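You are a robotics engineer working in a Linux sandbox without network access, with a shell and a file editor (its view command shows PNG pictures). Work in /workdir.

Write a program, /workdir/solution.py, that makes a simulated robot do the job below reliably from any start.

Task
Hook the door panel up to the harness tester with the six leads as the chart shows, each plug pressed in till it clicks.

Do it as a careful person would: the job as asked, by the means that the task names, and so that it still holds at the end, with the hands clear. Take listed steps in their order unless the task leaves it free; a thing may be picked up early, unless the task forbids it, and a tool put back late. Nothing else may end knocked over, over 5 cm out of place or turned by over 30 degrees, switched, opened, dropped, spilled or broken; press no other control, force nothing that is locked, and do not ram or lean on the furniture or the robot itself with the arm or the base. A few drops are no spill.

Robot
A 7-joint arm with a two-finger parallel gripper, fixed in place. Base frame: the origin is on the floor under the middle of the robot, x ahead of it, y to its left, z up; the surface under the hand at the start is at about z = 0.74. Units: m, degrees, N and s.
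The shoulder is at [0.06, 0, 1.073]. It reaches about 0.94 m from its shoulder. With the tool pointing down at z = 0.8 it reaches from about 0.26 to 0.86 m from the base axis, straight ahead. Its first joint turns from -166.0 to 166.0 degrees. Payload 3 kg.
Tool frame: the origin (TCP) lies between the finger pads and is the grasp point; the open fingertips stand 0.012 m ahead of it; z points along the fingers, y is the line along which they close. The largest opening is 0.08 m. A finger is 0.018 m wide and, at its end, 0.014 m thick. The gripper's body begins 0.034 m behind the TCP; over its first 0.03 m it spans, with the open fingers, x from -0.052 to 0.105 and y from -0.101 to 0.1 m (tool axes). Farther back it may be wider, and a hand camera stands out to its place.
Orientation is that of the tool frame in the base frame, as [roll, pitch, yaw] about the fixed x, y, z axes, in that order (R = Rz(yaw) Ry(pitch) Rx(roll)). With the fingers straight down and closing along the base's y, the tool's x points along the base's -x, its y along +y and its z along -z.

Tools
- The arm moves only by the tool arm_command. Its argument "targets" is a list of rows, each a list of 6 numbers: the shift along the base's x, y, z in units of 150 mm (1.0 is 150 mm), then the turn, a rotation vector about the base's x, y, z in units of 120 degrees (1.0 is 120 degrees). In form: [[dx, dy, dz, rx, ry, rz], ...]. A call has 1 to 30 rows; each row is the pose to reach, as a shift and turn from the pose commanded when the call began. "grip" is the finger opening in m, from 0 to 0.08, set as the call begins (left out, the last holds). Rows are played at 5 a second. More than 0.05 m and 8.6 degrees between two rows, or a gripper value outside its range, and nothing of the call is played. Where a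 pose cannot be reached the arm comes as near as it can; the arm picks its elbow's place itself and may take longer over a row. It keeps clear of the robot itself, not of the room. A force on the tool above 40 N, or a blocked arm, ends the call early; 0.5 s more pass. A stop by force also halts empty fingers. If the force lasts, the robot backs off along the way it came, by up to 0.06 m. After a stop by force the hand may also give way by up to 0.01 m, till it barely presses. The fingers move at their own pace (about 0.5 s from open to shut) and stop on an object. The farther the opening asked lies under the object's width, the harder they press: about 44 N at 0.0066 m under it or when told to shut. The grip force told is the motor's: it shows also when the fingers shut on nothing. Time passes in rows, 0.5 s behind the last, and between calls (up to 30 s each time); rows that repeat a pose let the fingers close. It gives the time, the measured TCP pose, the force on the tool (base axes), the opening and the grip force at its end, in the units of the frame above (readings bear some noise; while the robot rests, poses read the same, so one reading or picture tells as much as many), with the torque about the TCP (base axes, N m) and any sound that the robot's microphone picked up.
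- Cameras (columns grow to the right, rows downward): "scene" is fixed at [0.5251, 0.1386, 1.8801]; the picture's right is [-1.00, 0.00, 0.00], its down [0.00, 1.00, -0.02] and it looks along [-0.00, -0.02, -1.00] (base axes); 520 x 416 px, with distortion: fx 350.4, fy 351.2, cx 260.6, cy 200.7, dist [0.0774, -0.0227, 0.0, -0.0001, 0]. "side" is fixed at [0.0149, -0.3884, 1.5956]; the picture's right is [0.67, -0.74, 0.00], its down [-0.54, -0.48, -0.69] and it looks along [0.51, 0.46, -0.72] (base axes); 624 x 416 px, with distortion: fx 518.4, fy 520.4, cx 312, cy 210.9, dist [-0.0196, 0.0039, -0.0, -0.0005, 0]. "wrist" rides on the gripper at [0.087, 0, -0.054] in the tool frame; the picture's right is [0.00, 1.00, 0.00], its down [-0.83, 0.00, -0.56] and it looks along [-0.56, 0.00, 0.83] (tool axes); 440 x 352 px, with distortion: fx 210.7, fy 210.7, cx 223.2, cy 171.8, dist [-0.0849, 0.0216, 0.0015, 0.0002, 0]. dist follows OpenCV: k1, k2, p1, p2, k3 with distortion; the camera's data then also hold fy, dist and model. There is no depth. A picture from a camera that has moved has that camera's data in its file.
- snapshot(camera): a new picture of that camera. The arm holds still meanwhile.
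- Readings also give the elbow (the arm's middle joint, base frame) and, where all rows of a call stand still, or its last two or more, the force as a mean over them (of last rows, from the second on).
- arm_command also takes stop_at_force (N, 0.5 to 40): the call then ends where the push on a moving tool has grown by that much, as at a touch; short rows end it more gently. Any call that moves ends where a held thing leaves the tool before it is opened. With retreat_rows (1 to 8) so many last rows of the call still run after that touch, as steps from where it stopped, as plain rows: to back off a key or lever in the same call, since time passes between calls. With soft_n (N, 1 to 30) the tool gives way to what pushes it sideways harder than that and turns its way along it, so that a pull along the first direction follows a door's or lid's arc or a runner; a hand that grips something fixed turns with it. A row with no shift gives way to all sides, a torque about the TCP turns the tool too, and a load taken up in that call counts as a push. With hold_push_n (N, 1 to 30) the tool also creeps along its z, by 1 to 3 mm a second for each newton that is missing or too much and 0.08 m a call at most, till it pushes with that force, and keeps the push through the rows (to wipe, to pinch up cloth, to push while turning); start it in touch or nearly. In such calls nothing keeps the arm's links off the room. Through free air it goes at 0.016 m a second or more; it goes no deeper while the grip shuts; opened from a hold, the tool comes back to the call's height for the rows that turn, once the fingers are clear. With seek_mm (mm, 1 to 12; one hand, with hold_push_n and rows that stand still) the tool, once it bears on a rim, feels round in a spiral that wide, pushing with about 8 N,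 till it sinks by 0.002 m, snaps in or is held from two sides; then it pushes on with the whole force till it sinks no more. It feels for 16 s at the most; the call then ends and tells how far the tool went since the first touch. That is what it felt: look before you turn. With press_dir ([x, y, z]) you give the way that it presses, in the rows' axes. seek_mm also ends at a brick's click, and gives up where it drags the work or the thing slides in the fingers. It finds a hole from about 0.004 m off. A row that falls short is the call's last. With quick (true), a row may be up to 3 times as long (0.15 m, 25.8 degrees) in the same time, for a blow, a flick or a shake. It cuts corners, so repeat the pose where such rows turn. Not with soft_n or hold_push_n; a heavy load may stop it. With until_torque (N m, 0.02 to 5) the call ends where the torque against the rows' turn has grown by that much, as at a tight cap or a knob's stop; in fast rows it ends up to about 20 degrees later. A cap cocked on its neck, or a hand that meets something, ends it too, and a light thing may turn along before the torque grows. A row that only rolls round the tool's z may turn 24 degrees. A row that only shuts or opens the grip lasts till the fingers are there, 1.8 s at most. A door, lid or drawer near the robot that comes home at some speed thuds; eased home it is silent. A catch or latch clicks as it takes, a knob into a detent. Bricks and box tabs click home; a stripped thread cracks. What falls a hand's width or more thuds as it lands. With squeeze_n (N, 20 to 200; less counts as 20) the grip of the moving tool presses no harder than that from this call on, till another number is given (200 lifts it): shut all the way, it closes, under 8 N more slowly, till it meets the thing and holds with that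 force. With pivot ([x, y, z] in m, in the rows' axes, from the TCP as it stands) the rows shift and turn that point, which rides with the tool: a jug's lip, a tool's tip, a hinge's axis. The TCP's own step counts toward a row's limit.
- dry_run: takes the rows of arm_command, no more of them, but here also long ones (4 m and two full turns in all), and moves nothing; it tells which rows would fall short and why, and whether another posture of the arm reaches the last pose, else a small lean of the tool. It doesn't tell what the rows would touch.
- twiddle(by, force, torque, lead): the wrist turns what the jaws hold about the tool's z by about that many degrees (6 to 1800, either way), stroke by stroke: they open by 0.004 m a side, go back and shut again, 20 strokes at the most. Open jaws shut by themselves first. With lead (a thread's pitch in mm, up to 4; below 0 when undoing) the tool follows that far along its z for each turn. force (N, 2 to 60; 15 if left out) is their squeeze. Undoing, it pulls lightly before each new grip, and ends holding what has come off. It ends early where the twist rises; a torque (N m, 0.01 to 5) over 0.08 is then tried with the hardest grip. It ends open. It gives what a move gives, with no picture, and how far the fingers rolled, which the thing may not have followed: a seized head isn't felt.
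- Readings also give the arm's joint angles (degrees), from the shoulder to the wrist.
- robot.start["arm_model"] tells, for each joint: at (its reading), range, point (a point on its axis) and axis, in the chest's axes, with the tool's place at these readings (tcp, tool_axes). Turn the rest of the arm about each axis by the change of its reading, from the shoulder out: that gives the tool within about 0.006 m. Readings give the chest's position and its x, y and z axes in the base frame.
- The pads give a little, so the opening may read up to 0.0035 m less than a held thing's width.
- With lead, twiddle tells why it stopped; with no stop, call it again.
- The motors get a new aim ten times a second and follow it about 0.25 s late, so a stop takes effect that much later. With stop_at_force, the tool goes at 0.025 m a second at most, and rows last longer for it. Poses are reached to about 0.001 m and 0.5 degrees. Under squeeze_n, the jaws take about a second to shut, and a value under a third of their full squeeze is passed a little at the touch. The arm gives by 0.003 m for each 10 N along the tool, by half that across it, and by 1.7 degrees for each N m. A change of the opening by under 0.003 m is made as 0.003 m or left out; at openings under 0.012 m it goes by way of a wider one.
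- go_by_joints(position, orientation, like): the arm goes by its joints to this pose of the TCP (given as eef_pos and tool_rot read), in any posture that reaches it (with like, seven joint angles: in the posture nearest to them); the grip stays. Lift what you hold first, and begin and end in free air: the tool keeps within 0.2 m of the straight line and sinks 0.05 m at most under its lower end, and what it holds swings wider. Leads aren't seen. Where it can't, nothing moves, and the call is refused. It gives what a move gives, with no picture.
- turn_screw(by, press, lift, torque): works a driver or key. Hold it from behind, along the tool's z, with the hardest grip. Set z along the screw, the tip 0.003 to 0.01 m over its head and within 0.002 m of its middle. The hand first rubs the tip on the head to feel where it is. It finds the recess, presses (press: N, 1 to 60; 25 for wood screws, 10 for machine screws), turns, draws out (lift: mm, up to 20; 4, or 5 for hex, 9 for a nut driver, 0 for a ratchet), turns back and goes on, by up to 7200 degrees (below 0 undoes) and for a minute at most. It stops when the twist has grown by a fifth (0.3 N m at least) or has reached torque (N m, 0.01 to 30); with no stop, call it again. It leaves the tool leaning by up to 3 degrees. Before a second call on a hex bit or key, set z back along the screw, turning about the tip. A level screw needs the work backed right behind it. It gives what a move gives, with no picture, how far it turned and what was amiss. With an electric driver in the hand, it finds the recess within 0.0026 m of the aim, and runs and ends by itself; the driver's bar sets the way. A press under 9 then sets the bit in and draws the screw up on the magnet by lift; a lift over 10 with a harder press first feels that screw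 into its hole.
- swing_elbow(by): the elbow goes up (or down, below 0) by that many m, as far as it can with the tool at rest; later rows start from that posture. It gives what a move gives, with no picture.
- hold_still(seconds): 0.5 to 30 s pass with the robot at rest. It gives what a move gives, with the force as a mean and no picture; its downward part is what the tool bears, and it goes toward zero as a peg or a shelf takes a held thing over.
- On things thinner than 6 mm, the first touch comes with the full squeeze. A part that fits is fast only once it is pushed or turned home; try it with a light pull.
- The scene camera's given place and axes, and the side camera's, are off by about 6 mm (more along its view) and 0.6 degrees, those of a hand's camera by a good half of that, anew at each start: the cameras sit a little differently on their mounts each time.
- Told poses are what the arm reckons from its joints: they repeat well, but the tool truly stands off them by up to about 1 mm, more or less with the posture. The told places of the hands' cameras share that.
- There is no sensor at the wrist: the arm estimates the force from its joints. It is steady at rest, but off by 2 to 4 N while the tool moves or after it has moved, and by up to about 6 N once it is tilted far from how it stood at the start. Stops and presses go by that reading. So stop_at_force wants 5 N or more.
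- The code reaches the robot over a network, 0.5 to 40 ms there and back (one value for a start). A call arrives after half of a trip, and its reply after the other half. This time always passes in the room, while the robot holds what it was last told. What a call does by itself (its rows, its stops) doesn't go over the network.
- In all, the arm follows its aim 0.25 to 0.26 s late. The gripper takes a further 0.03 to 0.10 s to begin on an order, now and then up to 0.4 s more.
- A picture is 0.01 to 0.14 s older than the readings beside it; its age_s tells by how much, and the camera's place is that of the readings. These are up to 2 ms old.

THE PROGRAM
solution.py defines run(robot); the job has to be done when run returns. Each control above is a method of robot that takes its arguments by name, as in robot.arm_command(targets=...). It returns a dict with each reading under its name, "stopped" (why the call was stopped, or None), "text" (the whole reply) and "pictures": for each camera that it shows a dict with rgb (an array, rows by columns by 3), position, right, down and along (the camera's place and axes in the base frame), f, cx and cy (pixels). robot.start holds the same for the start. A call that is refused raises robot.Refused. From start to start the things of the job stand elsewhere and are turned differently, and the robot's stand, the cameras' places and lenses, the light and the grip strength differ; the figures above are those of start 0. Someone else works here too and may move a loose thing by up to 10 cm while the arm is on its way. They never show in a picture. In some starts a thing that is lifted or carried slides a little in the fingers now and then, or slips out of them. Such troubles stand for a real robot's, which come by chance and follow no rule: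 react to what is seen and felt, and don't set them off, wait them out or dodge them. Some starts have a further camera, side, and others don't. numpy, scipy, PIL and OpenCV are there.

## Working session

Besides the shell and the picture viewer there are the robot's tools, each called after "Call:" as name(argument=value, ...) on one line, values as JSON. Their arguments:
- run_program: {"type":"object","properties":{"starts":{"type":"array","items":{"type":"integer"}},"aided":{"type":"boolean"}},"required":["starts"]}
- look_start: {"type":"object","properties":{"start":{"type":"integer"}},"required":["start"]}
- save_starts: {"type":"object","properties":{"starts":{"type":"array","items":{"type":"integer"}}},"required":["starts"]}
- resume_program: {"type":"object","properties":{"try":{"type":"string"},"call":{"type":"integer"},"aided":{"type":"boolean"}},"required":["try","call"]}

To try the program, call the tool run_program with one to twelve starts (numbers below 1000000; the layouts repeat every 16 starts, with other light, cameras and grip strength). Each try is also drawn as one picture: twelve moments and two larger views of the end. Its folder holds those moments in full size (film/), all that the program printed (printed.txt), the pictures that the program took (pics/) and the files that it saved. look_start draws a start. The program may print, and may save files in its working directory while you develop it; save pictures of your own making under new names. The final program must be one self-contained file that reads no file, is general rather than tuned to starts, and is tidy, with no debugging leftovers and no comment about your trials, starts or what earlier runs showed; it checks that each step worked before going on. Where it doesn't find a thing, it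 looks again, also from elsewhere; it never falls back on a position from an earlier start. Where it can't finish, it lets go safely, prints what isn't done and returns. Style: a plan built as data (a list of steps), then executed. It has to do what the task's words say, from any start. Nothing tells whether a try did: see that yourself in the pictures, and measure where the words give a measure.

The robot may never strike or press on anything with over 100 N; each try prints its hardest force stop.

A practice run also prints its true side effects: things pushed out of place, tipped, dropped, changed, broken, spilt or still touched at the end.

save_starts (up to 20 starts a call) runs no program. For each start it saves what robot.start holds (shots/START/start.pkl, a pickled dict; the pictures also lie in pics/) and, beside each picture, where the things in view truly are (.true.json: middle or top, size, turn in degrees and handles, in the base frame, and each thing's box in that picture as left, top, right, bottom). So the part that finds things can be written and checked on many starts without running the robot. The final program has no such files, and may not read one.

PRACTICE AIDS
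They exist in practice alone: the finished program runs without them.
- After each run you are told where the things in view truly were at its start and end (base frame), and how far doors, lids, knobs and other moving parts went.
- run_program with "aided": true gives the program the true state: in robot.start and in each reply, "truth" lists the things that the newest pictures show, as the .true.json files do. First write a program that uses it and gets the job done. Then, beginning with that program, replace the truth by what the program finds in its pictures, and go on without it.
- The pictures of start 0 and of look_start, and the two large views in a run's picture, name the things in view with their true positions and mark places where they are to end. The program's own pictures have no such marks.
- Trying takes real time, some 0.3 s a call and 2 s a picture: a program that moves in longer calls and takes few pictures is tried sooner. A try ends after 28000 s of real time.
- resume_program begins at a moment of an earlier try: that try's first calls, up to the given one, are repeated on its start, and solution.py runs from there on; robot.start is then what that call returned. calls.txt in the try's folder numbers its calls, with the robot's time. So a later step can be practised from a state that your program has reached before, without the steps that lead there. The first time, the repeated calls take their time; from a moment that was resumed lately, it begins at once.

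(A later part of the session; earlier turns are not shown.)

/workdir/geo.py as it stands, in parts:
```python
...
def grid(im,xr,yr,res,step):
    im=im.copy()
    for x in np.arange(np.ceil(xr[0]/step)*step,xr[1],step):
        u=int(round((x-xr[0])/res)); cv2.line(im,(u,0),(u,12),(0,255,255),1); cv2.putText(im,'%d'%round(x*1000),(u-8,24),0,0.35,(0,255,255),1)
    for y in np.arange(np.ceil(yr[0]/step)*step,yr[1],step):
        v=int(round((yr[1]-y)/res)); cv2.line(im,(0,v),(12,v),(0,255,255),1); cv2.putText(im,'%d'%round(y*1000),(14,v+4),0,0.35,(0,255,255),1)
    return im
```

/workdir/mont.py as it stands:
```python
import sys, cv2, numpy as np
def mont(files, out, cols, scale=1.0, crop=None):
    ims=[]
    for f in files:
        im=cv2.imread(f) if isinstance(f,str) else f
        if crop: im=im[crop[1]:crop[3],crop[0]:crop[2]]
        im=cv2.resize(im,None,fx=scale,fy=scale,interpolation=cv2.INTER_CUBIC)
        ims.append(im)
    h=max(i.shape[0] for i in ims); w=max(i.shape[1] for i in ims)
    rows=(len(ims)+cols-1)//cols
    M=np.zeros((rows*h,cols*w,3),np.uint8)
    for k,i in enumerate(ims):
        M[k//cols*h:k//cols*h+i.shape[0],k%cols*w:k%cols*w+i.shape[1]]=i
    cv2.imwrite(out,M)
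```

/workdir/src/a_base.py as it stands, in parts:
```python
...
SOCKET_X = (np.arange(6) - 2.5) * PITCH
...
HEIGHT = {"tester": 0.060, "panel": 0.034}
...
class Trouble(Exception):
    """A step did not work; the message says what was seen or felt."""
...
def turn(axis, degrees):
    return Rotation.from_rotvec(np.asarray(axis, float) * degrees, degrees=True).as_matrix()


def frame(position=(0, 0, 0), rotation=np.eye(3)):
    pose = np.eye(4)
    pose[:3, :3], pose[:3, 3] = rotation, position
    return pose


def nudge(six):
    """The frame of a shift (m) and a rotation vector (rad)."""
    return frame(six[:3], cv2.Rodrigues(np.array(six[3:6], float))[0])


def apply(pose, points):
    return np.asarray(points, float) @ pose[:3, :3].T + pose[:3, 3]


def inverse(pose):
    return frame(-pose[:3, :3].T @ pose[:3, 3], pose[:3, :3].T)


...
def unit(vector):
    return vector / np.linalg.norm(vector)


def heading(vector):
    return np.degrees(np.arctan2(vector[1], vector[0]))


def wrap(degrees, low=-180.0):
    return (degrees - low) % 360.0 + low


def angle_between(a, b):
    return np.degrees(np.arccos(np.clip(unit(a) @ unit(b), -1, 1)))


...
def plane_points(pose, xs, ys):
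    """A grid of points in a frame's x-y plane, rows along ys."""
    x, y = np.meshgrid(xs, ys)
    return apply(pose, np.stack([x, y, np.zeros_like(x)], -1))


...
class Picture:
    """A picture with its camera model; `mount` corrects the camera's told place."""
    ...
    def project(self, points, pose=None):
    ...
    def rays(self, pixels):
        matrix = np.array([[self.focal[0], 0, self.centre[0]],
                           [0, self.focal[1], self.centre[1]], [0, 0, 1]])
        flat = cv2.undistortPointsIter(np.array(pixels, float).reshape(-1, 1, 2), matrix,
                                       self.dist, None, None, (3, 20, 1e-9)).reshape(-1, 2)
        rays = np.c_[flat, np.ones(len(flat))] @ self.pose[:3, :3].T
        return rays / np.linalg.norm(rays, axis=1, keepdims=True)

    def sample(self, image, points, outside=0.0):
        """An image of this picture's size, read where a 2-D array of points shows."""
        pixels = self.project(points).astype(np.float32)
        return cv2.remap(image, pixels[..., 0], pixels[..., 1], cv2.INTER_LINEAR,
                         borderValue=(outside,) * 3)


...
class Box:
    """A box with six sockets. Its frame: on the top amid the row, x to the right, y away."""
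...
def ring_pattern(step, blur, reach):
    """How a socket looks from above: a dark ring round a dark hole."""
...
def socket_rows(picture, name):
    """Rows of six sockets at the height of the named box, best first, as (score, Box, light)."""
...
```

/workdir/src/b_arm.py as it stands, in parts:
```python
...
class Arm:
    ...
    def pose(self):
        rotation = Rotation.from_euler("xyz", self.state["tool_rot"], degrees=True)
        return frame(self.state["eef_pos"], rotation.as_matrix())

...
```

Call:
run_program(starts=[1,4,10,12], aided=true)

```text
start 1: the program ran to its end; ended at 40 s after 30 calls; force stops 0; side effects: none; picture: runs/010_start1/film.png
truly, at the start (base frame, m): red lead middle [0.714, -0.033, 0.744]; red plug middle [0.613, -0.082, 0.747], turned 30.0 degrees; red plug middle [0.638, -0.114, 0.748], turned -142.0 degrees; green lead middle [0.734, -0.073, 0.744]; green plug middle [0.683, -0.179, 0.747], turned 115.0 degrees; green plug middle [0.726, -0.179, 0.747], turned 180.0 degrees; white lead middle [0.822, -0.178, 0.743]; white plug middle [0.78, -0.282, 0.747], turned -176.0 degrees; white plug middle [0.819, -0.29, 0.747], turned -61.0 degrees; yellow lead middle [0.124, -0.493, 0.743]; yellow plug middle [0.223, -0.44, 0.747], turned -112.0 degrees; yellow plug middle [0.236, -0.479, 0.747], turned 166.0 degrees; orange lead middle [0.215, -0.587, 0.743]; orange plug middle [0.304, -0.519, 0.747], turned -133.0 degrees; orange plug middle [0.322, -0.555, 0.747], turned 169.0 degrees; blue lead middle [0.287, -0.683, 0.743]
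truly, at the end (base frame, m): red lead middle [0.714, -0.033, 0.744]; red plug middle [0.613, -0.082, 0.747], turned 30.0 degrees; red plug middle [0.638, -0.114, 0.748], turned -142.0 degrees; green lead middle [0.734, -0.073, 0.744]; green plug middle [0.683, -0.179, 0.747], turned 115.0 degrees; green plug middle [0.726, -0.179, 0.747], turned 180.0 degrees; white lead middle [0.822, -0.178, 0.743]; white plug middle [0.78, -0.282, 0.747], turned -176.0 degrees; white plug middle [0.819, -0.29, 0.747], turned -61.0 degrees; yellow lead middle [0.124, -0.493, 0.743]; yellow plug middle [0.223, -0.44, 0.747], turned -112.0 degrees; yellow plug middle [0.236, -0.479, 0.747], turned 166.0 degrees; orange lead middle [0.215, -0.587, 0.743]; orange plug middle [0.304, -0.519, 0.747], turned -133.0 degrees; orange plug middle [0.322, -0.555, 0.747], turned 169.0 degrees; blue lead middle [0.287, -0.683, 0.743]
None [-0.     0.001  0.   ] [-57   4  19 112   0  78   6] [-38   4   0 112   1  79   4]
[(0.83, [0.553, -0.377, -139.086], 142)]
None [ 0.001 -0.    -0.   ] [-57  18  21 120  -9  44  19] [-36  17   0 120   0  43  12]
None [-0.001 -0.    -0.001] [-64  22  15 111  17  58  54] [-57  22   8 111  20  59  52]
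None [ 0.    -0.001  0.   ] [-66  21  34 119 -17  45 -52] [-32  17   0 120   0  43 -64]
None [ 0. -0.  0.] [ -80   13   44  135  -32   28 -126] [ -29    9   -5  136  -12   25 -139]
None [-0. -0. -0.] [-58  25  23 111  -6  65  17] [-38  23   1 112   4  65  10]
None [-0.  0.  0.] [-58  15  22 103 -16  39  21] [-35  14  -3 103  -6  38  15]
None [-0.    -0.001 -0.   ] [-29  52  26  53 -11  90  40] [-17  50   3  53   6  90  33]
None [0.001 0.001 0.   ] [-30  52  32  66 -28  79 -10] [-10  47  -1  67  -3  75 -21]
None [-0.    -0.    -0.001] [-36  35  24 103 -19  46  47] [-14  32   0 103   0  44  35]
None [-0.001  0.    -0.   ] [-38  22  28 109 -13  53  45] [-12  19   0 109   0  52  37]
None [0. 0. 0.] [-74  25  11  94  -8  77 -11] [-63  25  -2  94  -3  76 -14]
None [0.001 0.    0.   ] [-73  24   5 107   5  57  38] [-71  24   2 107   7  57  36]
None [-0.001 -0.     0.   ] [-74  18  11 127  -6  35  -9] [-62  18  -1 127   0  35 -13]
None [-0.     0.    -0.001] [-75   2  12 133  -1  44 -14] [-62   2  -1 133   0  45 -14]
{'stopped': None, 'text': 'would fall short: row 2 (row 2: the arm is stretched; short by 0.017 m and 0.0 degrees; no clear posture reaches the last pose from here; it does with the tool turned by [-2.0, -30.0, 0.0] degrees about the base axes)', 'would fall short': 'row 2 (row 2: the arm is stretched; short by 0.017 m and 0.0 degrees; no clear posture reaches the last pose from here; it does with the tool turned by [-2.0, -30.0, 0.0] degrees about the base axes)', 'pictures': {}}

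start 4: the program ran to its end; ended at 37 s after 30 calls; force stops 0; side effects: none; picture: runs/010_start4/film.png
truly, at the start (base frame, m): red lead middle [-0.06, 0.713, 0.743]; red plug middle [0.037, 0.659, 0.747], turned 24.0 degrees; red plug middle [0.05, 0.697, 0.747], turned 151.0 degrees; green lead middle [0.053, 0.704, 0.748]; green plug middle [0.077, 0.596, 0.747], turned -72.0 degrees; green plug middle [0.114, 0.611, 0.747], turned 128.0 degrees; white lead middle [0.069, 0.8, 0.743]; white plug middle [0.173, 0.758, 0.747], turned -119.0 degrees; white plug middle [0.181, 0.797, 0.747], turned 64.0 degrees; yellow lead middle [0.515, 0.184, 0.743]; yellow plug middle [0.445, 0.271, 0.747], turned -41.0 degrees; yellow plug middle [0.48, 0.29, 0.747], turned -100.0 degrees; orange lead middle [0.65, 0.281, 0.743]; orange plug middle [0.544, 0.319, 0.747], turned -10.0 degrees; orange plug middle [0.564, 0.353, 0.747], turned -68.0 degrees; blue lead middle [0.75, 0.435, 0.743]
truly, at the end (base frame, m): red lead middle [-0.06, 0.713, 0.743]; red plug middle [0.037, 0.659, 0.747], turned 24.0 degrees; red plug middle [0.05, 0.697, 0.747], turned 151.0 degrees; green lead middle [0.053, 0.704, 0.748]; green plug middle [0.077, 0.596, 0.747], turned -72.0 degrees; green plug middle [0.114, 0.611, 0.747], turned 128.0 degrees; white lead middle [0.069, 0.8, 0.743]; white plug middle [0.173, 0.758, 0.747], turned -119.0 degrees; white plug middle [0.181, 0.797, 0.747], turned 64.0 degrees; yellow lead middle [0.515, 0.184, 0.743]; yellow plug middle [0.445, 0.271, 0.747], turned -41.0 degrees; yellow plug middle [0.48, 0.29, 0.747], turned -100.0 degrees; orange lead middle [0.65, 0.281, 0.743]; orange plug middle [0.544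, 0.319, 0.747], turned -10.0 degrees; orange plug middle [0.564, 0.353, 0.747], turned -68.0 degrees; blue lead middle [0.75, 0.435, 0.743]
None [ 0.001 -0.     0.   ] [ 67  13  -7 100   5  82  12] [ 59  13   2 101   3  81  13]
[(0.74, [0.366, 0.583, -49.932], 126)]
None [-0.001  0.     0.   ] [ 71  23  -8 111   4  46  21] [ 63  23   0 111   0  46  24]
None [-0.    -0.    -0.001] [ 62  24 -12 108  31  58  57] [ 42  23   9 109  22  55  62]
None [0.001 0.    0.   ] [ 62  25   6 108  -3  48 -51] [ 67  24   0 109   0  47 -53]
None [-0.    -0.     0.001] [  53   16   14  126  -22   31 -121] [  72   16   -5  126  -13   30 -127]
None [-0.    -0.    -0.001] [ 67  30  -5 102  11  68  17] [ 60  29   3 102   7  67  20]
None [ 0.     0.001 -0.   ] [ 70  21 -11  93  -7  43  26] [ 64  21  -4  93 -11  43  28]
None [ 0.073 -0.046  0.031] [77 60 -2 31  4 92 36] None
None [ 0.085 -0.045  0.086] [77 62  0 28  2 93 30] None
None [ 0.    -0.     0.001] [82 46  1 80 -1 54 43] [83 46  0 79  0 55 43]
None [-0.     0.    -0.001] [84 34  2 86 -2 60 46] [85 34  0 86  0 60 45]
None [-0. -0.  0.] [ 47  22 -13  99   4  75  -8] [36 21  0 99 -1 75 -4]
None [-0.     0.001  0.   ] [ 51  21 -20 113  18  55  40] [ 28  19   4 114   8  53  46]
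None [ 0. -0. -0.] [ 51  17 -11 130   6  34  -4] [ 40  17   0 130   0  34   0]
None [-0.001 -0.     0.   ] [ 51   0 -11 136   0  44   0] [ 39   0   1 135   0  44   0]
{'stopped': None, 'text': 'would fall short: row 2 (row 2: the arm is stretched; short by 0.092 m and 0.0 degrees; no clear posture reaches the last pose from here)', 'would fall short': 'row 2 (row 2: the arm is stretched; short by 0.092 m and 0.0 degrees; no clear posture reaches the last pose from here)', 'pictures': {}}

start 10: the program ran to its end; ended at 41 s after 30 calls; force stops 0; side effects: none; picture: runs/010_start10/film.png
truly, at the start (base frame, m): red lead middle [0.503, 0.445, 0.743]; red plug middle [0.527, 0.335, 0.747], turned -123.0 degrees; red plug middle [0.564, 0.351, 0.747], turned -28.0 degrees; green lead middle [0.632, 0.469, 0.744]; green plug middle [0.613, 0.349, 0.747], turned 99.0 degrees; green plug middle [0.656, 0.37, 0.748], turned -99.0 degrees; white lead middle [0.688, 0.402, 0.743]; white plug middle [0.687, 0.291, 0.747], turned -89.0 degrees; white plug middle [0.728, 0.296, 0.747], turned -87.0 degrees; yellow lead middle [0.502, -0.318, 0.744]; yellow plug middle [0.464, -0.211, 0.747], turned 64.0 degrees; yellow plug middle [0.504, -0.208, 0.747], turned -75.0 degrees; orange lead middle [0.541, -0.339, 0.744]; orange plug middle [0.556, -0.227, 0.747], turned 119.0 degrees; orange plug middle [0.594, -0.24, 0.747], turned 166.0 degrees; blue lead middle [0.828, -0.219, 0.743]
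truly, at the end (base frame, m): red lead middle [0.503, 0.445, 0.743]; red plug middle [0.527, 0.335, 0.747], turned -123.0 degrees; red plug middle [0.564, 0.351, 0.747], turned -28.0 degrees; green lead middle [0.632, 0.469, 0.744]; green plug middle [0.613, 0.349, 0.747], turned 99.0 degrees; green plug middle [0.656, 0.37, 0.748], turned -99.0 degrees; white lead middle [0.688, 0.402, 0.743]; white plug middle [0.687, 0.291, 0.747], turned -89.0 degrees; white plug middle [0.728, 0.296, 0.747], turned -87.0 degrees; yellow lead middle [0.502, -0.318, 0.744]; yellow plug middle [0.464, -0.211, 0.747], turned 64.0 degrees; yellow plug middle [0.504, -0.208, 0.747], turned -75.0 degrees; orange lead middle [0.541, -0.339, 0.744]; orange plug middle [0.556, -0.227, 0.747], turned 119.0 degrees; orange plug middle [0.594, -0.24, 0.747], turned 166.0 degrees; blue lead middle [0.828, -0.219, 0.743]
None [-0.  0. -0.] [ 23   5 -21 111   4  79   6] [  2   5   1 111   2  79   7]
[(0.82, [0.668, 0.048, -90.0], 130)]
None [ 0. -0.  0.] [ 23  16 -18 123   8  42   0] [  5  15   0 123   0  42   5]
None [-0.     0.001  0.   ] [ 15  25 -26 108  31  67  38] [-15  23   7 109  18  62  47]
None [ 0.    -0.001  0.   ] [ 14  15  -5 123   2  42 -73] [  9  15   0 123   0  42 -71]
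None [-0.     0.001 -0.   ] [   8    7   -2  140  -11   22 -149] [  10    7   -4  139  -10   22 -150]
None [-0.    -0.001 -0.001] [ 21  23 -17 114   8  65  -1] [  4  22   1 114   2  64   4]
None [0. 0. 0.] [ 21  13 -18 106   4  36   2] [  5  13  -1 106  -3  37   6]
None [-0.001  0.     0.   ] [34 38 -8 72 12 83 24] [27 38  3 73  6 83 27]
None [ 0.  0. -0.] [ 34  37   0  84  -4  68 -25] [ 34  37  -1  85  -4  67 -25]
None [ 0.    -0.001  0.   ] [ 39  27 -10 114   8  40  24] [ 29  27   0 113   0  40  29]
None [-0.     0.001 -0.   ] [ 42  13 -11 119   3  48  29] [ 31  13   0 119   0  49  31]
None [0.001 0.    0.   ] [  2  33 -30  86   9  79 -29] [-20  29  -2  87  -5  78 -20]
None [-0.    -0.001 -0.   ] [  5  34 -37  97  28  66  17] [-28  29   2  99   5  61  31]
None [-0. -0. -0.] [  6  24 -27 122  18  37 -33] [-20  21   0 122   0  36 -21]
None [0.001 0.    0.   ] [ 10   8 -32 127   6  47 -26] [-22   6   0 128   0  46 -22]
{'stopped': None, 'text': 'would fall short: row 2 (row 2: the arm is stretched; short by 0.168 m and 0.0 degrees; no clear posture reaches the last pose from here)', 'would fall short': 'row 2 (row 2: the arm is stretched; short by 0.168 m and 0.0 degrees; no clear posture reaches the last pose from here)', 'pictures': {}}

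start 12: the program ran to its end; ended at 40 s after 29 calls; force stops 0; side effects: none; picture: runs/010_start12/film.png
truly, at the start (base frame, m): red lead middle [0.674, -0.088, 0.743]; red plug middle [0.61, -0.179, 0.747], turned -171.0 degrees; red plug middle [0.646, -0.196, 0.747], turned -76.0 degrees; green lead middle [0.749, -0.172, 0.743]; green plug middle [0.661, -0.242, 0.747], turned 155.0 degrees; green plug middle [0.691, -0.268, 0.747], turned -90.0 degrees; white lead middle [0.869, -0.273, 0.743]; white plug middle [0.802, -0.363, 0.747], turned 170.0 degrees; white plug middle [0.838, -0.381, 0.747], turned -75.0 degrees; yellow lead middle [0.192, -0.614, 0.743]; yellow plug middle [0.199, -0.502, 0.747], turned -83.0 degrees; yellow plug middle [0.237, -0.512, 0.747], turned -141.0 degrees; orange lead middle [0.252, -0.723, 0.743]; orange plug middle [0.298, -0.621, 0.747], turned -105.0 degrees; orange plug middle [0.331, -0.644, 0.747], turned -163.0 degrees; blue lead middle [0.318, -0.75, 0.743]
truly, at the end (base frame, m): red lead middle [0.674, -0.088, 0.743]; red plug middle [0.61, -0.179, 0.747], turned -171.0 degrees; red plug middle [0.646, -0.196, 0.747], turned -76.0 degrees; green lead middle [0.749, -0.172, 0.743]; green plug middle [0.661, -0.242, 0.747], turned 155.0 degrees; green plug middle [0.691, -0.268, 0.747], turned -90.0 degrees; white lead middle [0.869, -0.273, 0.743]; white plug middle [0.802, -0.363, 0.747], turned 170.0 degrees; white plug middle [0.838, -0.381, 0.747], turned -75.0 degrees; yellow lead middle [0.192, -0.614, 0.743]; yellow plug middle [0.199, -0.502, 0.747], turned -83.0 degrees; yellow plug middle [0.237, -0.512, 0.747], turned -141.0 degrees; orange lead middle [0.252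, -0.723, 0.743]; orange plug middle [0.298, -0.621, 0.747], turned -105.0 degrees; orange plug middle [0.331, -0.644, 0.747], turned -163.0 degrees; blue lead middle [0.318, -0.75, 0.743]
None [0. 0. 0.] [-14  40 -49  72  25  95 -15] [-46  31   0  73   0  91  -1]
[(0.79, [0.505, -0.471, -136.157], 134)]
None [-0.001 -0.001 -0.   ] [  0  31 -50 113  31  50 -21] [-46  21   0 114   0  45  -1]
None [ 0.001  0.001 -0.   ] [-19  43 -51  93  48  82  27] [-64  31   6  96  16  68  45]
None [-0.001 -0.    -0.   ] [-10  24 -35 115  19  46 -90] [-43  20   0 116   0  44 -77]
None [-0.    -0.     0.001] [ -22   13  -23  133    4   24 -166] [ -42   12   -3  133   -6   24 -159]
None [-0.    -0.001 -0.   ] [ -4  39 -49 103  28  74 -19] [-46  27   0 105   0  68   0]
None [0.    0.    0.001] [  0  30 -56  94  35  46 -20] [-46  19   0  96   1  40  -1]
None [-0.  0. -0.] [  2  48 -42  66  33  91  10] [-24  41   2  67   5  86  23]
None [ 0. -0. -0.] [  9  45 -37  82  20  70 -44] [-17  39  -2  82  -4  68 -30]
None [0.    0.001 0.001] [ 20  40 -47 108  38  49   0] [-23  28   0 110   0  41  23]
None [-0.     0.    -0.001] [ 31  25 -57 115  26  53   7] [-21  14   0 116   0  49  24]
None [ 0.001 -0.     0.   ] [-42  53 -50  64  29  90 -39] [-69  43  -2  65  -5  86 -24]
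None [-0.001  0.     0.001] [-38  55 -56  77  47  81   9] [-76  40   1  80   5  69  29]
None [ 0. -0. -0.] [-25  42 -50 107  42  51 -50] [-70  29   0 109   0  42 -24]
None [-0. -0. -0.] [-14  30 -63 114  32  56 -47] [-71  15  -1 115   0  50 -26]
{'stopped': None, 'text': 'would fall short: row 2 (row 2: the arm is stretched; short by 0.063 m and 0.0 degrees; no clear posture reaches the last pose from here)', 'would fall short': 'row 2 (row 2: the arm is stretched; short by 0.063 m and 0.0 degrees; no clear posture reaches the last pose from here)', 'pictures': {}}
```

```bash
ls /workdir/runs
```

```text
002_start0
003_start0
004_start0
005_start0
006_start0
007_start0
008_start0
009_start0
010_start1
010_start10
010_start12
010_start4
```

```bash
cd /workdir && python - <<'E'
import json,glob,numpy as np,pickle,cv2
from mont import mont
for s in range(16):
    P={}
    for f in glob.glob(f'shots/{s}/pics/*.true.json'):
        for t in json.load(open(f))['things']:
            if 'plug' in t['name']: P[tuple(t['centre'])]=t['name'][0]
            if t['name']=='blue lead':
                c=np.array(t['corners']); 
                for p in c[c[:,2]>0.7455]: P[tuple(p)]='B'
    print(s,' '.join(f'{n}{np.hypot(c[0],c[1]):.2f}' for c,n in sorted(P.items(),key=lambda x:x[1])))
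L=pickle.load(open('runs/010_start12/log.pkl','rb'))['log']
mont([e['pic']['rgb'][...,::-1].copy() for e in L],'v/wrist.png',4,1.0)
E
```

```text
0 B0.74 B0.70 g0.70 g0.73 o0.44 o0.49 r0.59 r0.61 w0.71 w0.74 y0.49 y0.52
1 B0.73 B0.69 g0.71 g0.75 o0.60 o0.64 r0.62 r0.65 w0.83 w0.87 y0.49 y0.53
2 B0.78 B0.74 g0.56 g0.58 o0.60 o0.63 r0.42 r0.44 w0.63 w0.66 y0.44 y0.46
3 B0.80 B0.76 g0.60 g0.64 o0.68 o0.72 r0.55 r0.58 w0.70 w0.74 y0.57 y0.59
4 B0.84 B0.81 g0.60 g0.62 o0.63 o0.67 r0.66 r0.70 w0.78 w0.82 y0.52 y0.56
5 B0.84 B0.80 g0.59 g0.62 o0.64 o0.68 r0.53 r0.56 w0.68 w0.70 y0.58 y0.62
6 B0.66 B0.63 g0.55 g0.59 o0.52 o0.55 r0.49 r0.51 w0.74 w0.78 y0.44 y0.48
7 B0.90 B0.86 g0.54 g0.58 o0.58 o0.62 r0.60 r0.64 w0.71 w0.75 y0.59 y0.61
8 B0.66 B0.62 g0.58 g0.61 o0.50 o0.54 r0.50 r0.53 w0.71 w0.75 y0.43 y0.46
9 B0.66 B0.62 g0.55 g0.59 o0.45 o0.48 r0.48 r0.52 w0.71 w0.75 y0.32 y0.36
10 B0.86 B0.82 g0.71 g0.75 o0.60 o0.64 r0.62 r0.66 w0.75 w0.79 y0.51 y0.55
11 B0.91 B0.87 g0.69 g0.72 o0.73 o0.77 r0.61 r0.64 w0.85 w0.89 y0.63 y0.67
12 B0.80 B0.76 g0.70 g0.74 o0.69 o0.72 r0.64 r0.68 w0.88 w0.92 y0.54 y0.56
13 B0.80 B0.76 g0.65 g0.67 o0.59 o0.63 r0.56 r0.60 w0.76 w0.80 y0.49 y0.53
14 B0.77 B0.73 g0.59 g0.63 o0.60 o0.62 r0.52 r0.56 w0.72 w0.76 y0.48 y0.52
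15 B0.77 B0.73 g0.49 g0.53 o0.61 o0.64 r0.51 r0.54 w0.69 w0.71 y0.48 y0.51
```

View /workdir/v/wrist.png

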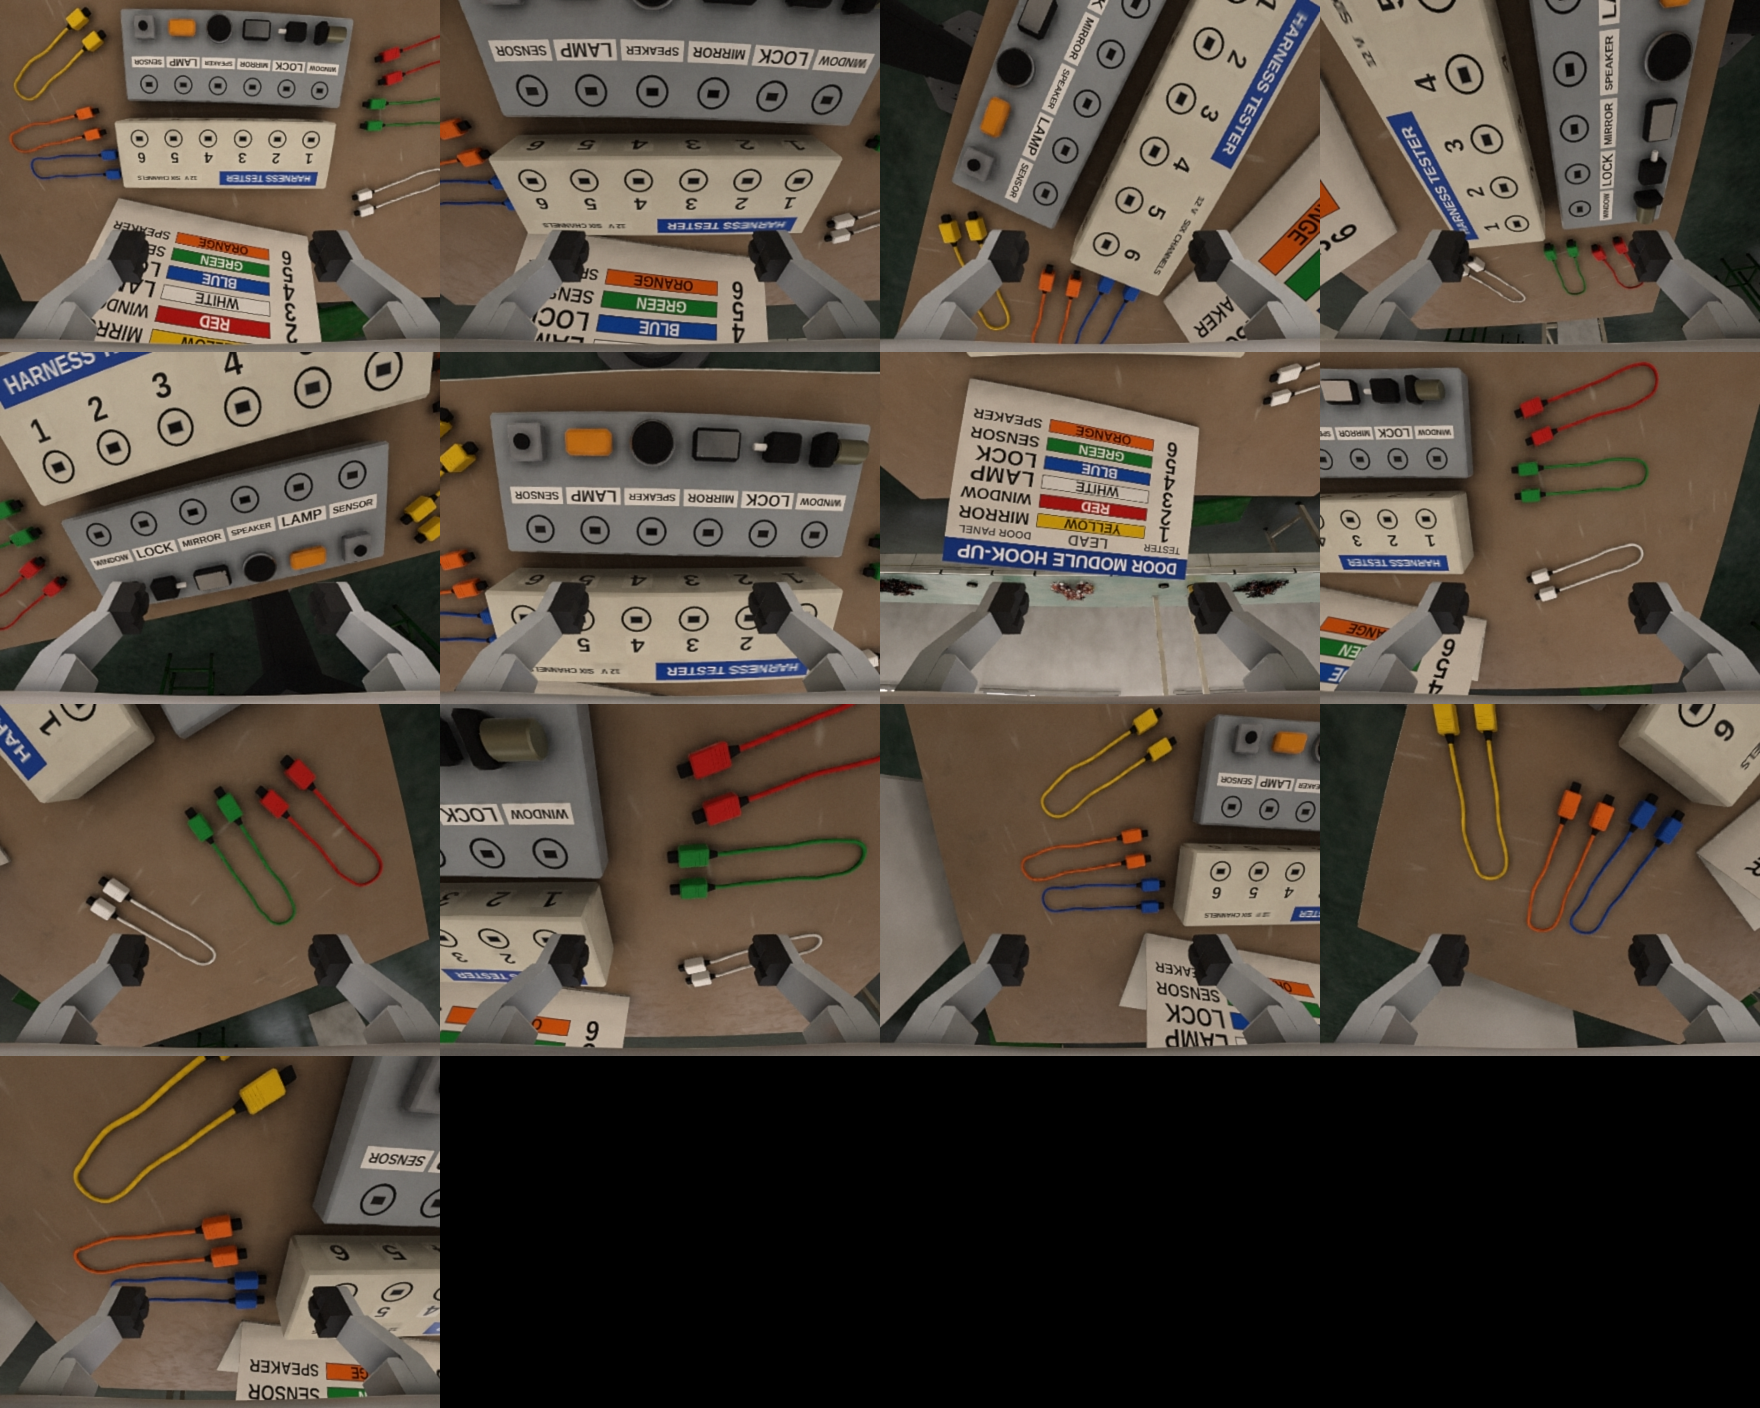

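```bash
cd /workdir && cat > src/c_boxes.py <<'E'


def find_boxes(picture):
    """Both boxes roughly, from one picture that shows all twelve sockets."""
    for score, tester, light in socket_rows(picture, "tester")[:2]:
        for other, panel, dim in socket_rows(picture, "panel")[:3]:
            x, y, _ = apply(inverse(tester.pose), panel.place[:3])
            if min(score, other) > 0.6 and light > dim and abs(x) < 0.1 and -0.2 < y < -0.05:
                return tester, panel
    return None


def ring_sightings(picture, box):
    """The pixels of the box's sockets that this picture shows clearly, by socket."""
    step, found = 0.0005, {}
    offsets = np.arange(-54, 55) * step
    for index, socket in enumerate(box.sockets):
        place = frame(socket, box.pose[:3, :3])
        patch = picture.sample(picture.grey, plane_points(place, offsets, offsets), np.nan)
        sight = socket - picture.pose[:3, 3]
        if np.isnan(patch[18:-18, 18:-18]).any() or angle_between(sight, -Z) > 55:
            continue
        pattern = ring_pattern(step, 0.7 * np.linalg.norm(sight) / picture.focal[0], 0.017)
        match = cv2.matchTemplate(np.nan_to_num(patch), pattern, cv2.TM_CCOEFF_NORMED)
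        _, best, _, (column, row) = cv2.minMaxLoc(match[1:-1, 1:-1])
        if best > 0.65:
            peak = [centre + 1 - (len(match) - 1) / 2 + (c - a) / (2 * (2 * b - a - c) + 1e-9)
                    for centre, (a, b, c) in ((column, match[row + 1, column:column + 3]),
                                              (row, match[row:row + 3, column + 1]))]
            found[index] = picture.project(apply(place, np.r_[peak, 0] * step))
    return found


def adjust(pictures, boxes):
    """Fit the boxes and the hand camera's mounting to all pictures; returns the mounting."""
    spread = np.array([0.004] * 3 + [0.008] * 3)
    values = np.r_[np.zeros(6), boxes[0].place, boxes[1].place]
    for _ in range(3):
        seen = [(picture, which, ring_sightings(picture, box))
                for picture in pictures for which, box in enumerate(boxes)]
        seen = [entry for entry in seen if entry[2]]

        def misfit(v):
            sockets = [Box("", *v[6:10]).sockets, Box("", *v[10:]).sockets]
            errors = [picture.project(sockets[which][list(rings)], picture.told @ nudge(v[:6]))
                      - list(rings.values()) for picture, which, rings in seen]
            return np.r_[np.concatenate(errors).ravel() / 0.5, v[:6] / spread]

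        if sum(len(rings) for _, _, rings in seen) < 30:
            raise Trouble("too few sockets showed in the pictures")
        fit = least_squares(misfit, values, loss="soft_l1", x_scale="jac")
        values = fit.x
        boxes[0].place, boxes[1].place = values[6:10], values[10:]
        for picture in pictures:
            picture.pose = picture.told @ nudge(values[:6])
    if np.median(np.abs(fit.fun)) > 2.0:
        raise Trouble("the pictures disagree on where the sockets are")
    return nudge(values[:6])
E
cat > dev.py <<'E'
import pickle,sys,time,glob,json
for f in sorted(glob.glob('/workdir/src/[a-y]_*.py')): exec(open(f).read(),globals())
from mont import mont
np.set_printoptions(precision=4,suppress=True,linewidth=160)
def load(d):
    D=pickle.load(open(d+'/log.pkl','rb')); P={e['tag']:Picture(e['pic']) for e in D['log']}
    boxes=find_boxes(P['over'])
    ring=[p for k,p in P.items() if k.startswith(('over','ring','labels'))]
    corr=adjust(ring,boxes)
    for p in P.values(): p.pose=p.told@corr
    return D,P,boxes,corr
E
cat > t_adj.py <<'E'
from dev import *
for d in sorted(glob.glob('runs/010*')):
    t=time.time(); D,P,boxes,corr=load(d)
    print(d,boxes[0].place,boxes[1].place,corr[:3,3]*1000,Rotation.from_matrix(corr[:3,:3]).as_rotvec(degrees=True),time.time()-t)
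    for k,p in P.items():
        if not k.startswith(('over','ring','labels')): continue
        e=[]
        for b in boxes:
            for i,uv in ring_sightings(p,b).items():
                r=p.rays(uv)[0]; o=p.pose[:3,3]; q=o+r*(b.place[2]-o[2])/r[2]; e.append((q-b.sockets[i])[:2]*1000)
        print('  ',k,len(e),np.mean(e,0).round(2),np.std(e,0).round(2))
E
python t_adj.py
```

```text
runs/010_start1 [   0.5532   -0.3791    0.8019 -139.0778] [   0.4703   -0.3063    0.7761 -132.6817] [-0.5498  2.5368 -0.8546] [ 0.0536 -0.0446 -0.1926] 0.9151883125305176
   over 12 [-0.26 -0.08] [0.66 0.64]
   ring0 12 [-0.08  0.26] [0.2  0.26]
   ring1 9 [-0.35 -0.87] [0.16 0.18]
   ring2 7 [0.55 0.1 ] [0.16 0.05]
   ring3 11 [ 0.11 -0.06] [0.14 0.16]
   labels 8 [-0.31  0.51] [0.13 0.13]
runs/010_start10 [  0.667    0.0459   0.8018 -90.1271] [  0.5603   0.034    0.7763 -95.032 ] [-0.9609  2.0054  0.3859] [ 0.3839 -0.0973  0.1741] 0.8818509578704834
   over 12 [-0.09 -0.35] [0.35 0.8 ]
   ring0 12 [-0.05  0.05] [0.15 0.09]
   ring1 9 [ 0.65 -1.23] [0.07 0.11]
   ring2 8 [0.08 0.04] [0.13 0.15]
   ring3 11 [0.1  0.08] [0.18 0.3 ]
   labels 9 [-0.78  0.18] [0.32 0.15]
runs/010_start12 [   0.5066   -0.4736    0.8001 -135.9893] [   0.4617   -0.4058    0.7746 -137.4444] [-3.4467  2.8388  4.8095] [ 0.1501  0.3513 -0.0423] 0.930269718170166
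   over 12 [-0.2  -0.46] [0.63 0.58]
   ring0 12 [0.1  0.23] [0.14 0.15]
   ring1 9 [-0.26 -0.59] [0.16 0.06]
   ring2 8 [0.14 0.  ] [0.13 0.14]
   ring3 11 [ 0.13 -0.1 ] [0.14 0.2 ]
   labels 8 [-0.66  0.73] [0.1 0.1]
runs/010_start4 [  0.3635   0.5773   0.8023 -49.9014] [  0.3149   0.4991   0.7766 -43.0925] [-4.2983 -5.7216  0.8957] [-0.2072  0.2062  0.0337] 0.9396529197692871
   over 12 [ 0.23 -0.52] [0.51 0.67]
   ring0 12 [-0.25  0.14] [0.21 0.07]
   ring1 10 [ 1.26 -0.7 ] [0.2  0.16]
   ring2 7 [0.05 0.41] [0.1  0.12]
   ring3 12 [0.05 0.11] [0.16 0.2 ]
   labels 9 [-0.56 -0.31] [0.12 0.08]
```

```bash
cd /workdir && cat > t_chart0.py <<'E'
from dev import *
from geo import grid
# find the chart plane by photo-consistency of two views, then draw it
for d in ('runs/010_start12','runs/010_start10'):
    D,P,boxes,corr=load(d); T=boxes[0].pose
    def pose(v): return T@frame([0,v[0],-0.06],turn(Z,v[1])@turn(X,90-v[2]))
    xs=np.arange(-0.08,0.08,0.002); ys=np.arange(0.05,0.2,0.002)
    def cost(v):
        pts=plane_points(pose(v),xs,ys); a=P['chart'].sample(P['chart'].rgb,pts); b=P['over'].sample(P['over'].rgb,pts)
        return np.minimum(np.abs(a/a.mean()-b/b.mean()),0.5).mean()
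    best=min(((cost([y,a,l]),y,a,l) for y in np.arange(0.1,0.25,0.006) for a in range(-18,19,4) for l in (15,20,25,30,35)))
    r=minimize(cost,best[1:],method='Nelder-Mead',options=dict(initial_simplex=np.array(best[1:])+np.r_[np.zeros((1,3)),np.diag([0.004,2,2])]))
    print(d,r.x,r.fun)
    xr=(-0.3,0.3); yr=(-0.02,0.38); res=0.0006
    pts=plane_points(pose(r.x),np.arange(*xr,res),np.arange(yr[1],yr[0],-res))
    im=P['chart'].sample(P['chart'].rgb,pts)[...,::-1].astype(np.uint8)
    cv2.imwrite('v/chart%s.png'%d[-2:],grid(im,xr,yr,res,0.02))
mont(['v/chart12.png','v/chart10.png'],'v/chart.png',1,1.0)
E
python t_chart0.py
```

```text
runs/010_start12 [  0.2025 -16.0411  55.8261] 0.06513272970914841
runs/010_start10 [ 0.1464 -6.276  31.613 ] 0.07121235132217407
```

View /workdir/v/chart.png

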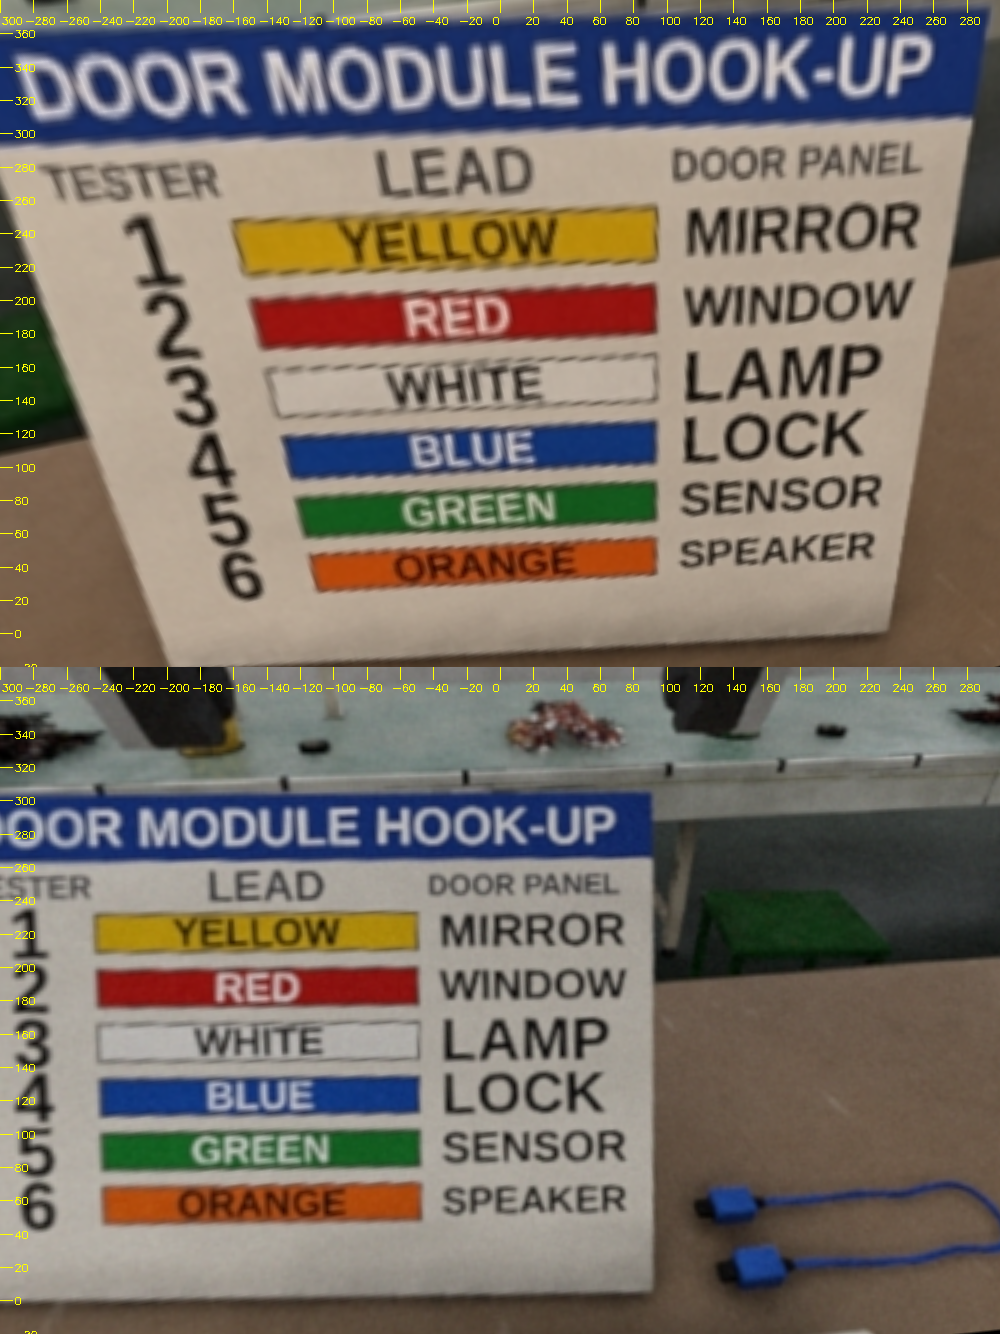

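```bash
cd /workdir && cat > src/d_chart.py <<'E'


# ---------------------------------------------------------------- the chart

CHART_SIZE = (0.43, 0.305)
CHART_ROWS = 0.222 - 0.033 * np.arange(6)       # up the sheet from its foot
CHART_BAR = (-0.120, 0.073)                     # across the sheet from its middle
CHART_WORDS = (0.079, 0.208)
HUES = {"red": 0, "orange": 22, "yellow": 48, "green": 128, "blue": 220}


def find_chart(picture, tester):
    """The chart's frame: amid its foot, x to the right, y up the sheet."""
    step = 0.003
    xs, ys = np.arange(-0.21, 0.21, step), np.arange(0.015, 0.3, step)
    bars = (np.abs(ys[:, None] - CHART_ROWS).min(1) < 0.011)[:, None]
    pattern = 0.8 * (bars & (xs > CHART_BAR[0]) & (xs < CHART_BAR[1])) + 0.7 * (ys > 0.266)[:, None]
    pattern = cv2.GaussianBlur(pattern.astype(np.float32), (0, 0), 0.8)
    vivid = np.ptp(picture.rgb, axis=2) / (picture.rgb.max(2) + 30)

    def pose(x, y, yaw, lean):
        return tester.pose @ frame((x, y, -HEIGHT["tester"]), turn(Z, yaw) @ turn(X, 90 - lean))

    def match(place, across):
        sheet = picture.sample(vivid, plane_points(pose(*place), across, ys))
        return cv2.matchTemplate(sheet, pattern, cv2.TM_CCOEFF_NORMED)[0]

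    wide, guesses = np.arange(-0.45, 0.45, step), []
    for y, yaw in itertools.product(np.arange(0.1, 0.32, 0.008), range(-24, 25, 4)):
        scores = match((0, y, yaw, 30), wide)
        slide = wide[scores.argmax()] - xs[0]
        guesses.append((scores.max(), *(turn(Z, yaw)[:2, 0] * slide + [0, y]), yaw, 30))
    start = np.array(max(guesses)[1:])
    simplex = start + np.vstack([np.zeros(4), np.diag([0.004, 0.004, 2, 2])])
    fit = minimize(lambda place: -match(place, xs)[0], start, method="Nelder-Mead",
                   options={"initial_simplex": simplex, "xatol": 0.01, "fatol": 1e-4})
    if -fit.fun < 0.55:
        raise Trouble("the chart does not show")
    return pose(*fit.x)


def word_shape(picture, pose, xs, ys):
    """The print within a patch, cut to its outline and scaled to a standard size."""
    patch = picture.sample(picture.grey, plane_points(pose, xs, ys))
    ink = np.clip(1 - patch / np.percentile(patch, 90), 0, 1)
    dark = ink > 0.45 * np.percentile(ink, 97)
    middle, busy = len(ys) // 2, np.r_[False, dark.mean(1) > 0.12, False]
    top = middle - np.argmin(busy[middle + 1::-1]) + 1
    bottom = middle + np.argmin(busy[middle + 1:])
    columns = np.flatnonzero(dark[top:bottom].mean(0) > 0.1) if bottom - top > 3 else []
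    if len(columns) < 4:
        raise Trouble("a word could not be made out")
    shape = cv2.resize(ink[top:bottom, columns[0]:columns[-1] + 1], (96, 16),
                       interpolation=cv2.INTER_AREA)
    shape = cv2.GaussianBlur(shape, (0, 0), 1.0)
    return unit((shape - shape.mean()).ravel())


def pair_up(likeness, what):
    """The best one-to-one pairing, if every swap of two pairs is clearly worse."""
    _, pairs = linear_sum_assignment(-likeness)
    table = likeness[:, pairs]
    loss = np.add.outer(np.diag(table), np.diag(table)) - table - table.T + np.eye(len(pairs))
    if loss.min() < 0.15:
        raise Trouble(f"the chart's {what} are not clear")
    return pairs


def read_chart(sheet, chart, labels, panel):
    """The chart's rows as (lead colour, tester socket, panel socket), sockets from the left."""
    bars = [sheet.sample(sheet.rgb, plane_points(chart, CHART_BAR[0] + np.arange(0.008, 0.03, 0.002),
                                                 y + np.arange(-0.005, 0.005, 0.002)))
            for y in CHART_ROWS]
    hue, vivid, _ = cv2.cvtColor(np.median(bars, axis=(1, 2))[None] / 255, cv2.COLOR_RGB2HSV)[0].T
    likeness = [vivid * (1 - np.minimum(np.abs(wrap(hue - h)), 60) / 60) for h in HUES.values()]
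    colours = pair_up(np.array(likeness + [1 - vivid]).T, "colours")
    words = [word_shape(sheet, chart, np.arange(*CHART_WORDS, 0.0007),
                        y + np.arange(-0.0161, 0.0162, 0.0007)) for y in CHART_ROWS]
    names = [word_shape(labels, panel.pose, x + np.arange(-0.0245, 0.0246, 0.0003),
                        np.arange(-0.0405, -0.0264, 0.0003)) for x in SOCKET_X]
    sockets = pair_up(np.array(words) @ np.array(names).T, "words")
    return [([*HUES, "white"][colour], row, int(socket))
            for row, (colour, socket) in enumerate(zip(colours, sockets))]
E
cat > t_chart.py <<'E'
from dev import *
from geo import grid
ims=[]
_pu=pair_up
import dev
def pu(l,w):
    if w=='words': print(l.round(2))
    return _pu(l,w)
dev.pair_up=pu
for d in sorted(glob.glob(sys.argv[1])):
    D,P,boxes,corr=load(d); t=time.time()
    C=find_chart(P['chart'],boxes[0]); L=inverse(boxes[0].pose)@C
    print(d,L[:3,3],heading(L[:3,0]),angle_between(L[:3,1],Z),time.time()-t)
    try: print(read_chart(P['chart'],C,P['labels'],boxes[1]))
    except Trouble as e: print(e)
    xr=(-0.25,0.25); yr=(-0.02,0.33); res=0.0008
    im=P['chart'].sample(P['chart'].rgb,plane_points(C,np.arange(*xr,res),np.arange(yr[1],yr[0],-res)))[...,::-1].astype(np.uint8)
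    im=grid(im,xr,yr,res,0.04)
    xr=(-0.19,0.19); yr=(-0.06,0.02); res=0.38/im.shape[1]
    b=P['labels'].sample(P['labels'].rgb,plane_points(boxes[1].pose,np.linspace(*xr,im.shape[1]),np.arange(yr[1],yr[0],-res)))[...,::-1].astype(np.uint8)
    ims.append(np.vstack([im,grid(b,xr,yr,res,0.01)]))
mont(ims,'v/chart.png',2,1.0)
E
python t_chart.py 'runs/010*'
```

```text
runs/010_start1 [ 0.0101  0.2045 -0.06  ] 5.164440915692593 31.48831610930365 0.8768715858459473
[[ 0.24  0.    0.9   0.25  0.12  0.18]
 [ 0.91 -0.06  0.29  0.23  0.01  0.12]
 [-0.04  0.26  0.03 -0.14  0.98  0.09]
 [-0.04  0.99 -0.   -0.02  0.24 -0.  ]
 [ 0.06  0.04  0.25  0.02  0.13  0.83]
 [ 0.25 -0.11  0.29  0.91 -0.07  0.01]]
[('yellow', 0, 2), ('red', 1, 0), ('white', 2, 4), ('blue', 3, 1), ('green', 4, 5), ('orange', 5, 3)]
runs/010_start10 [-0.1184  0.1598 -0.06  ] -5.520198459014603 31.50616136673796 0.9066927433013916
[[ 0.11 -0.    0.87  0.21  0.09  0.22]
 [ 0.84 -0.06  0.19  0.14 -0.05 -0.03]
 [ 0.    0.23  0.08 -0.07  0.95  0.09]
 [-0.04  0.97 -0.07 -0.15  0.25  0.01]
 [-0.11 -0.    0.21  0.05  0.09  0.86]
 [ 0.11 -0.09  0.2   0.88 -0.1   0.04]]
[('yellow', 0, 2), ('red', 1, 0), ('white', 2, 4), ('blue', 3, 1), ('green', 4, 5), ('orange', 5, 3)]
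runs/010_start12 [ 0.018   0.1848 -0.06  ] -12.738639730981344 30.32716659404355 0.8914475440979004
[[ 0.13  0.02  0.88  0.17  0.11  0.14]
 [ 0.79 -0.09  0.15  0.12 -0.03 -0.06]
 [-0.05  0.2   0.1  -0.15  0.95  0.05]
 [-0.19  0.97 -0.01 -0.17  0.2  -0.03]
 [-0.11 -0.    0.18  0.05  0.06  0.85]
 [ 0.11 -0.12  0.17  0.85 -0.12  0.07]]
[('yellow', 0, 2), ('red', 1, 0), ('white', 2, 4), ('blue', 3, 1), ('green', 4, 5), ('orange', 5, 3)]
runs/010_start4 [-0.1091  0.1535 -0.06  ] 10.577619902850973 32.36188374670729 0.8980894088745117
[[ 0.08 -0.01  0.9   0.17  0.08  0.11]
 [ 0.88 -0.    0.16  0.07 -0.03 -0.06]
 [-0.01  0.24  0.04 -0.15  0.97  0.14]
 [-0.06  0.98 -0.04 -0.11  0.23 -0.04]
 [-0.13 -0.03  0.2   0.02  0.07  0.81]
 [ 0.14 -0.1   0.25  0.91 -0.1   0.02]]
[('yellow', 0, 2), ('red', 1, 0), ('white', 2, 4), ('blue', 3, 1), ('green', 4, 5), ('orange', 5, 3)]
```

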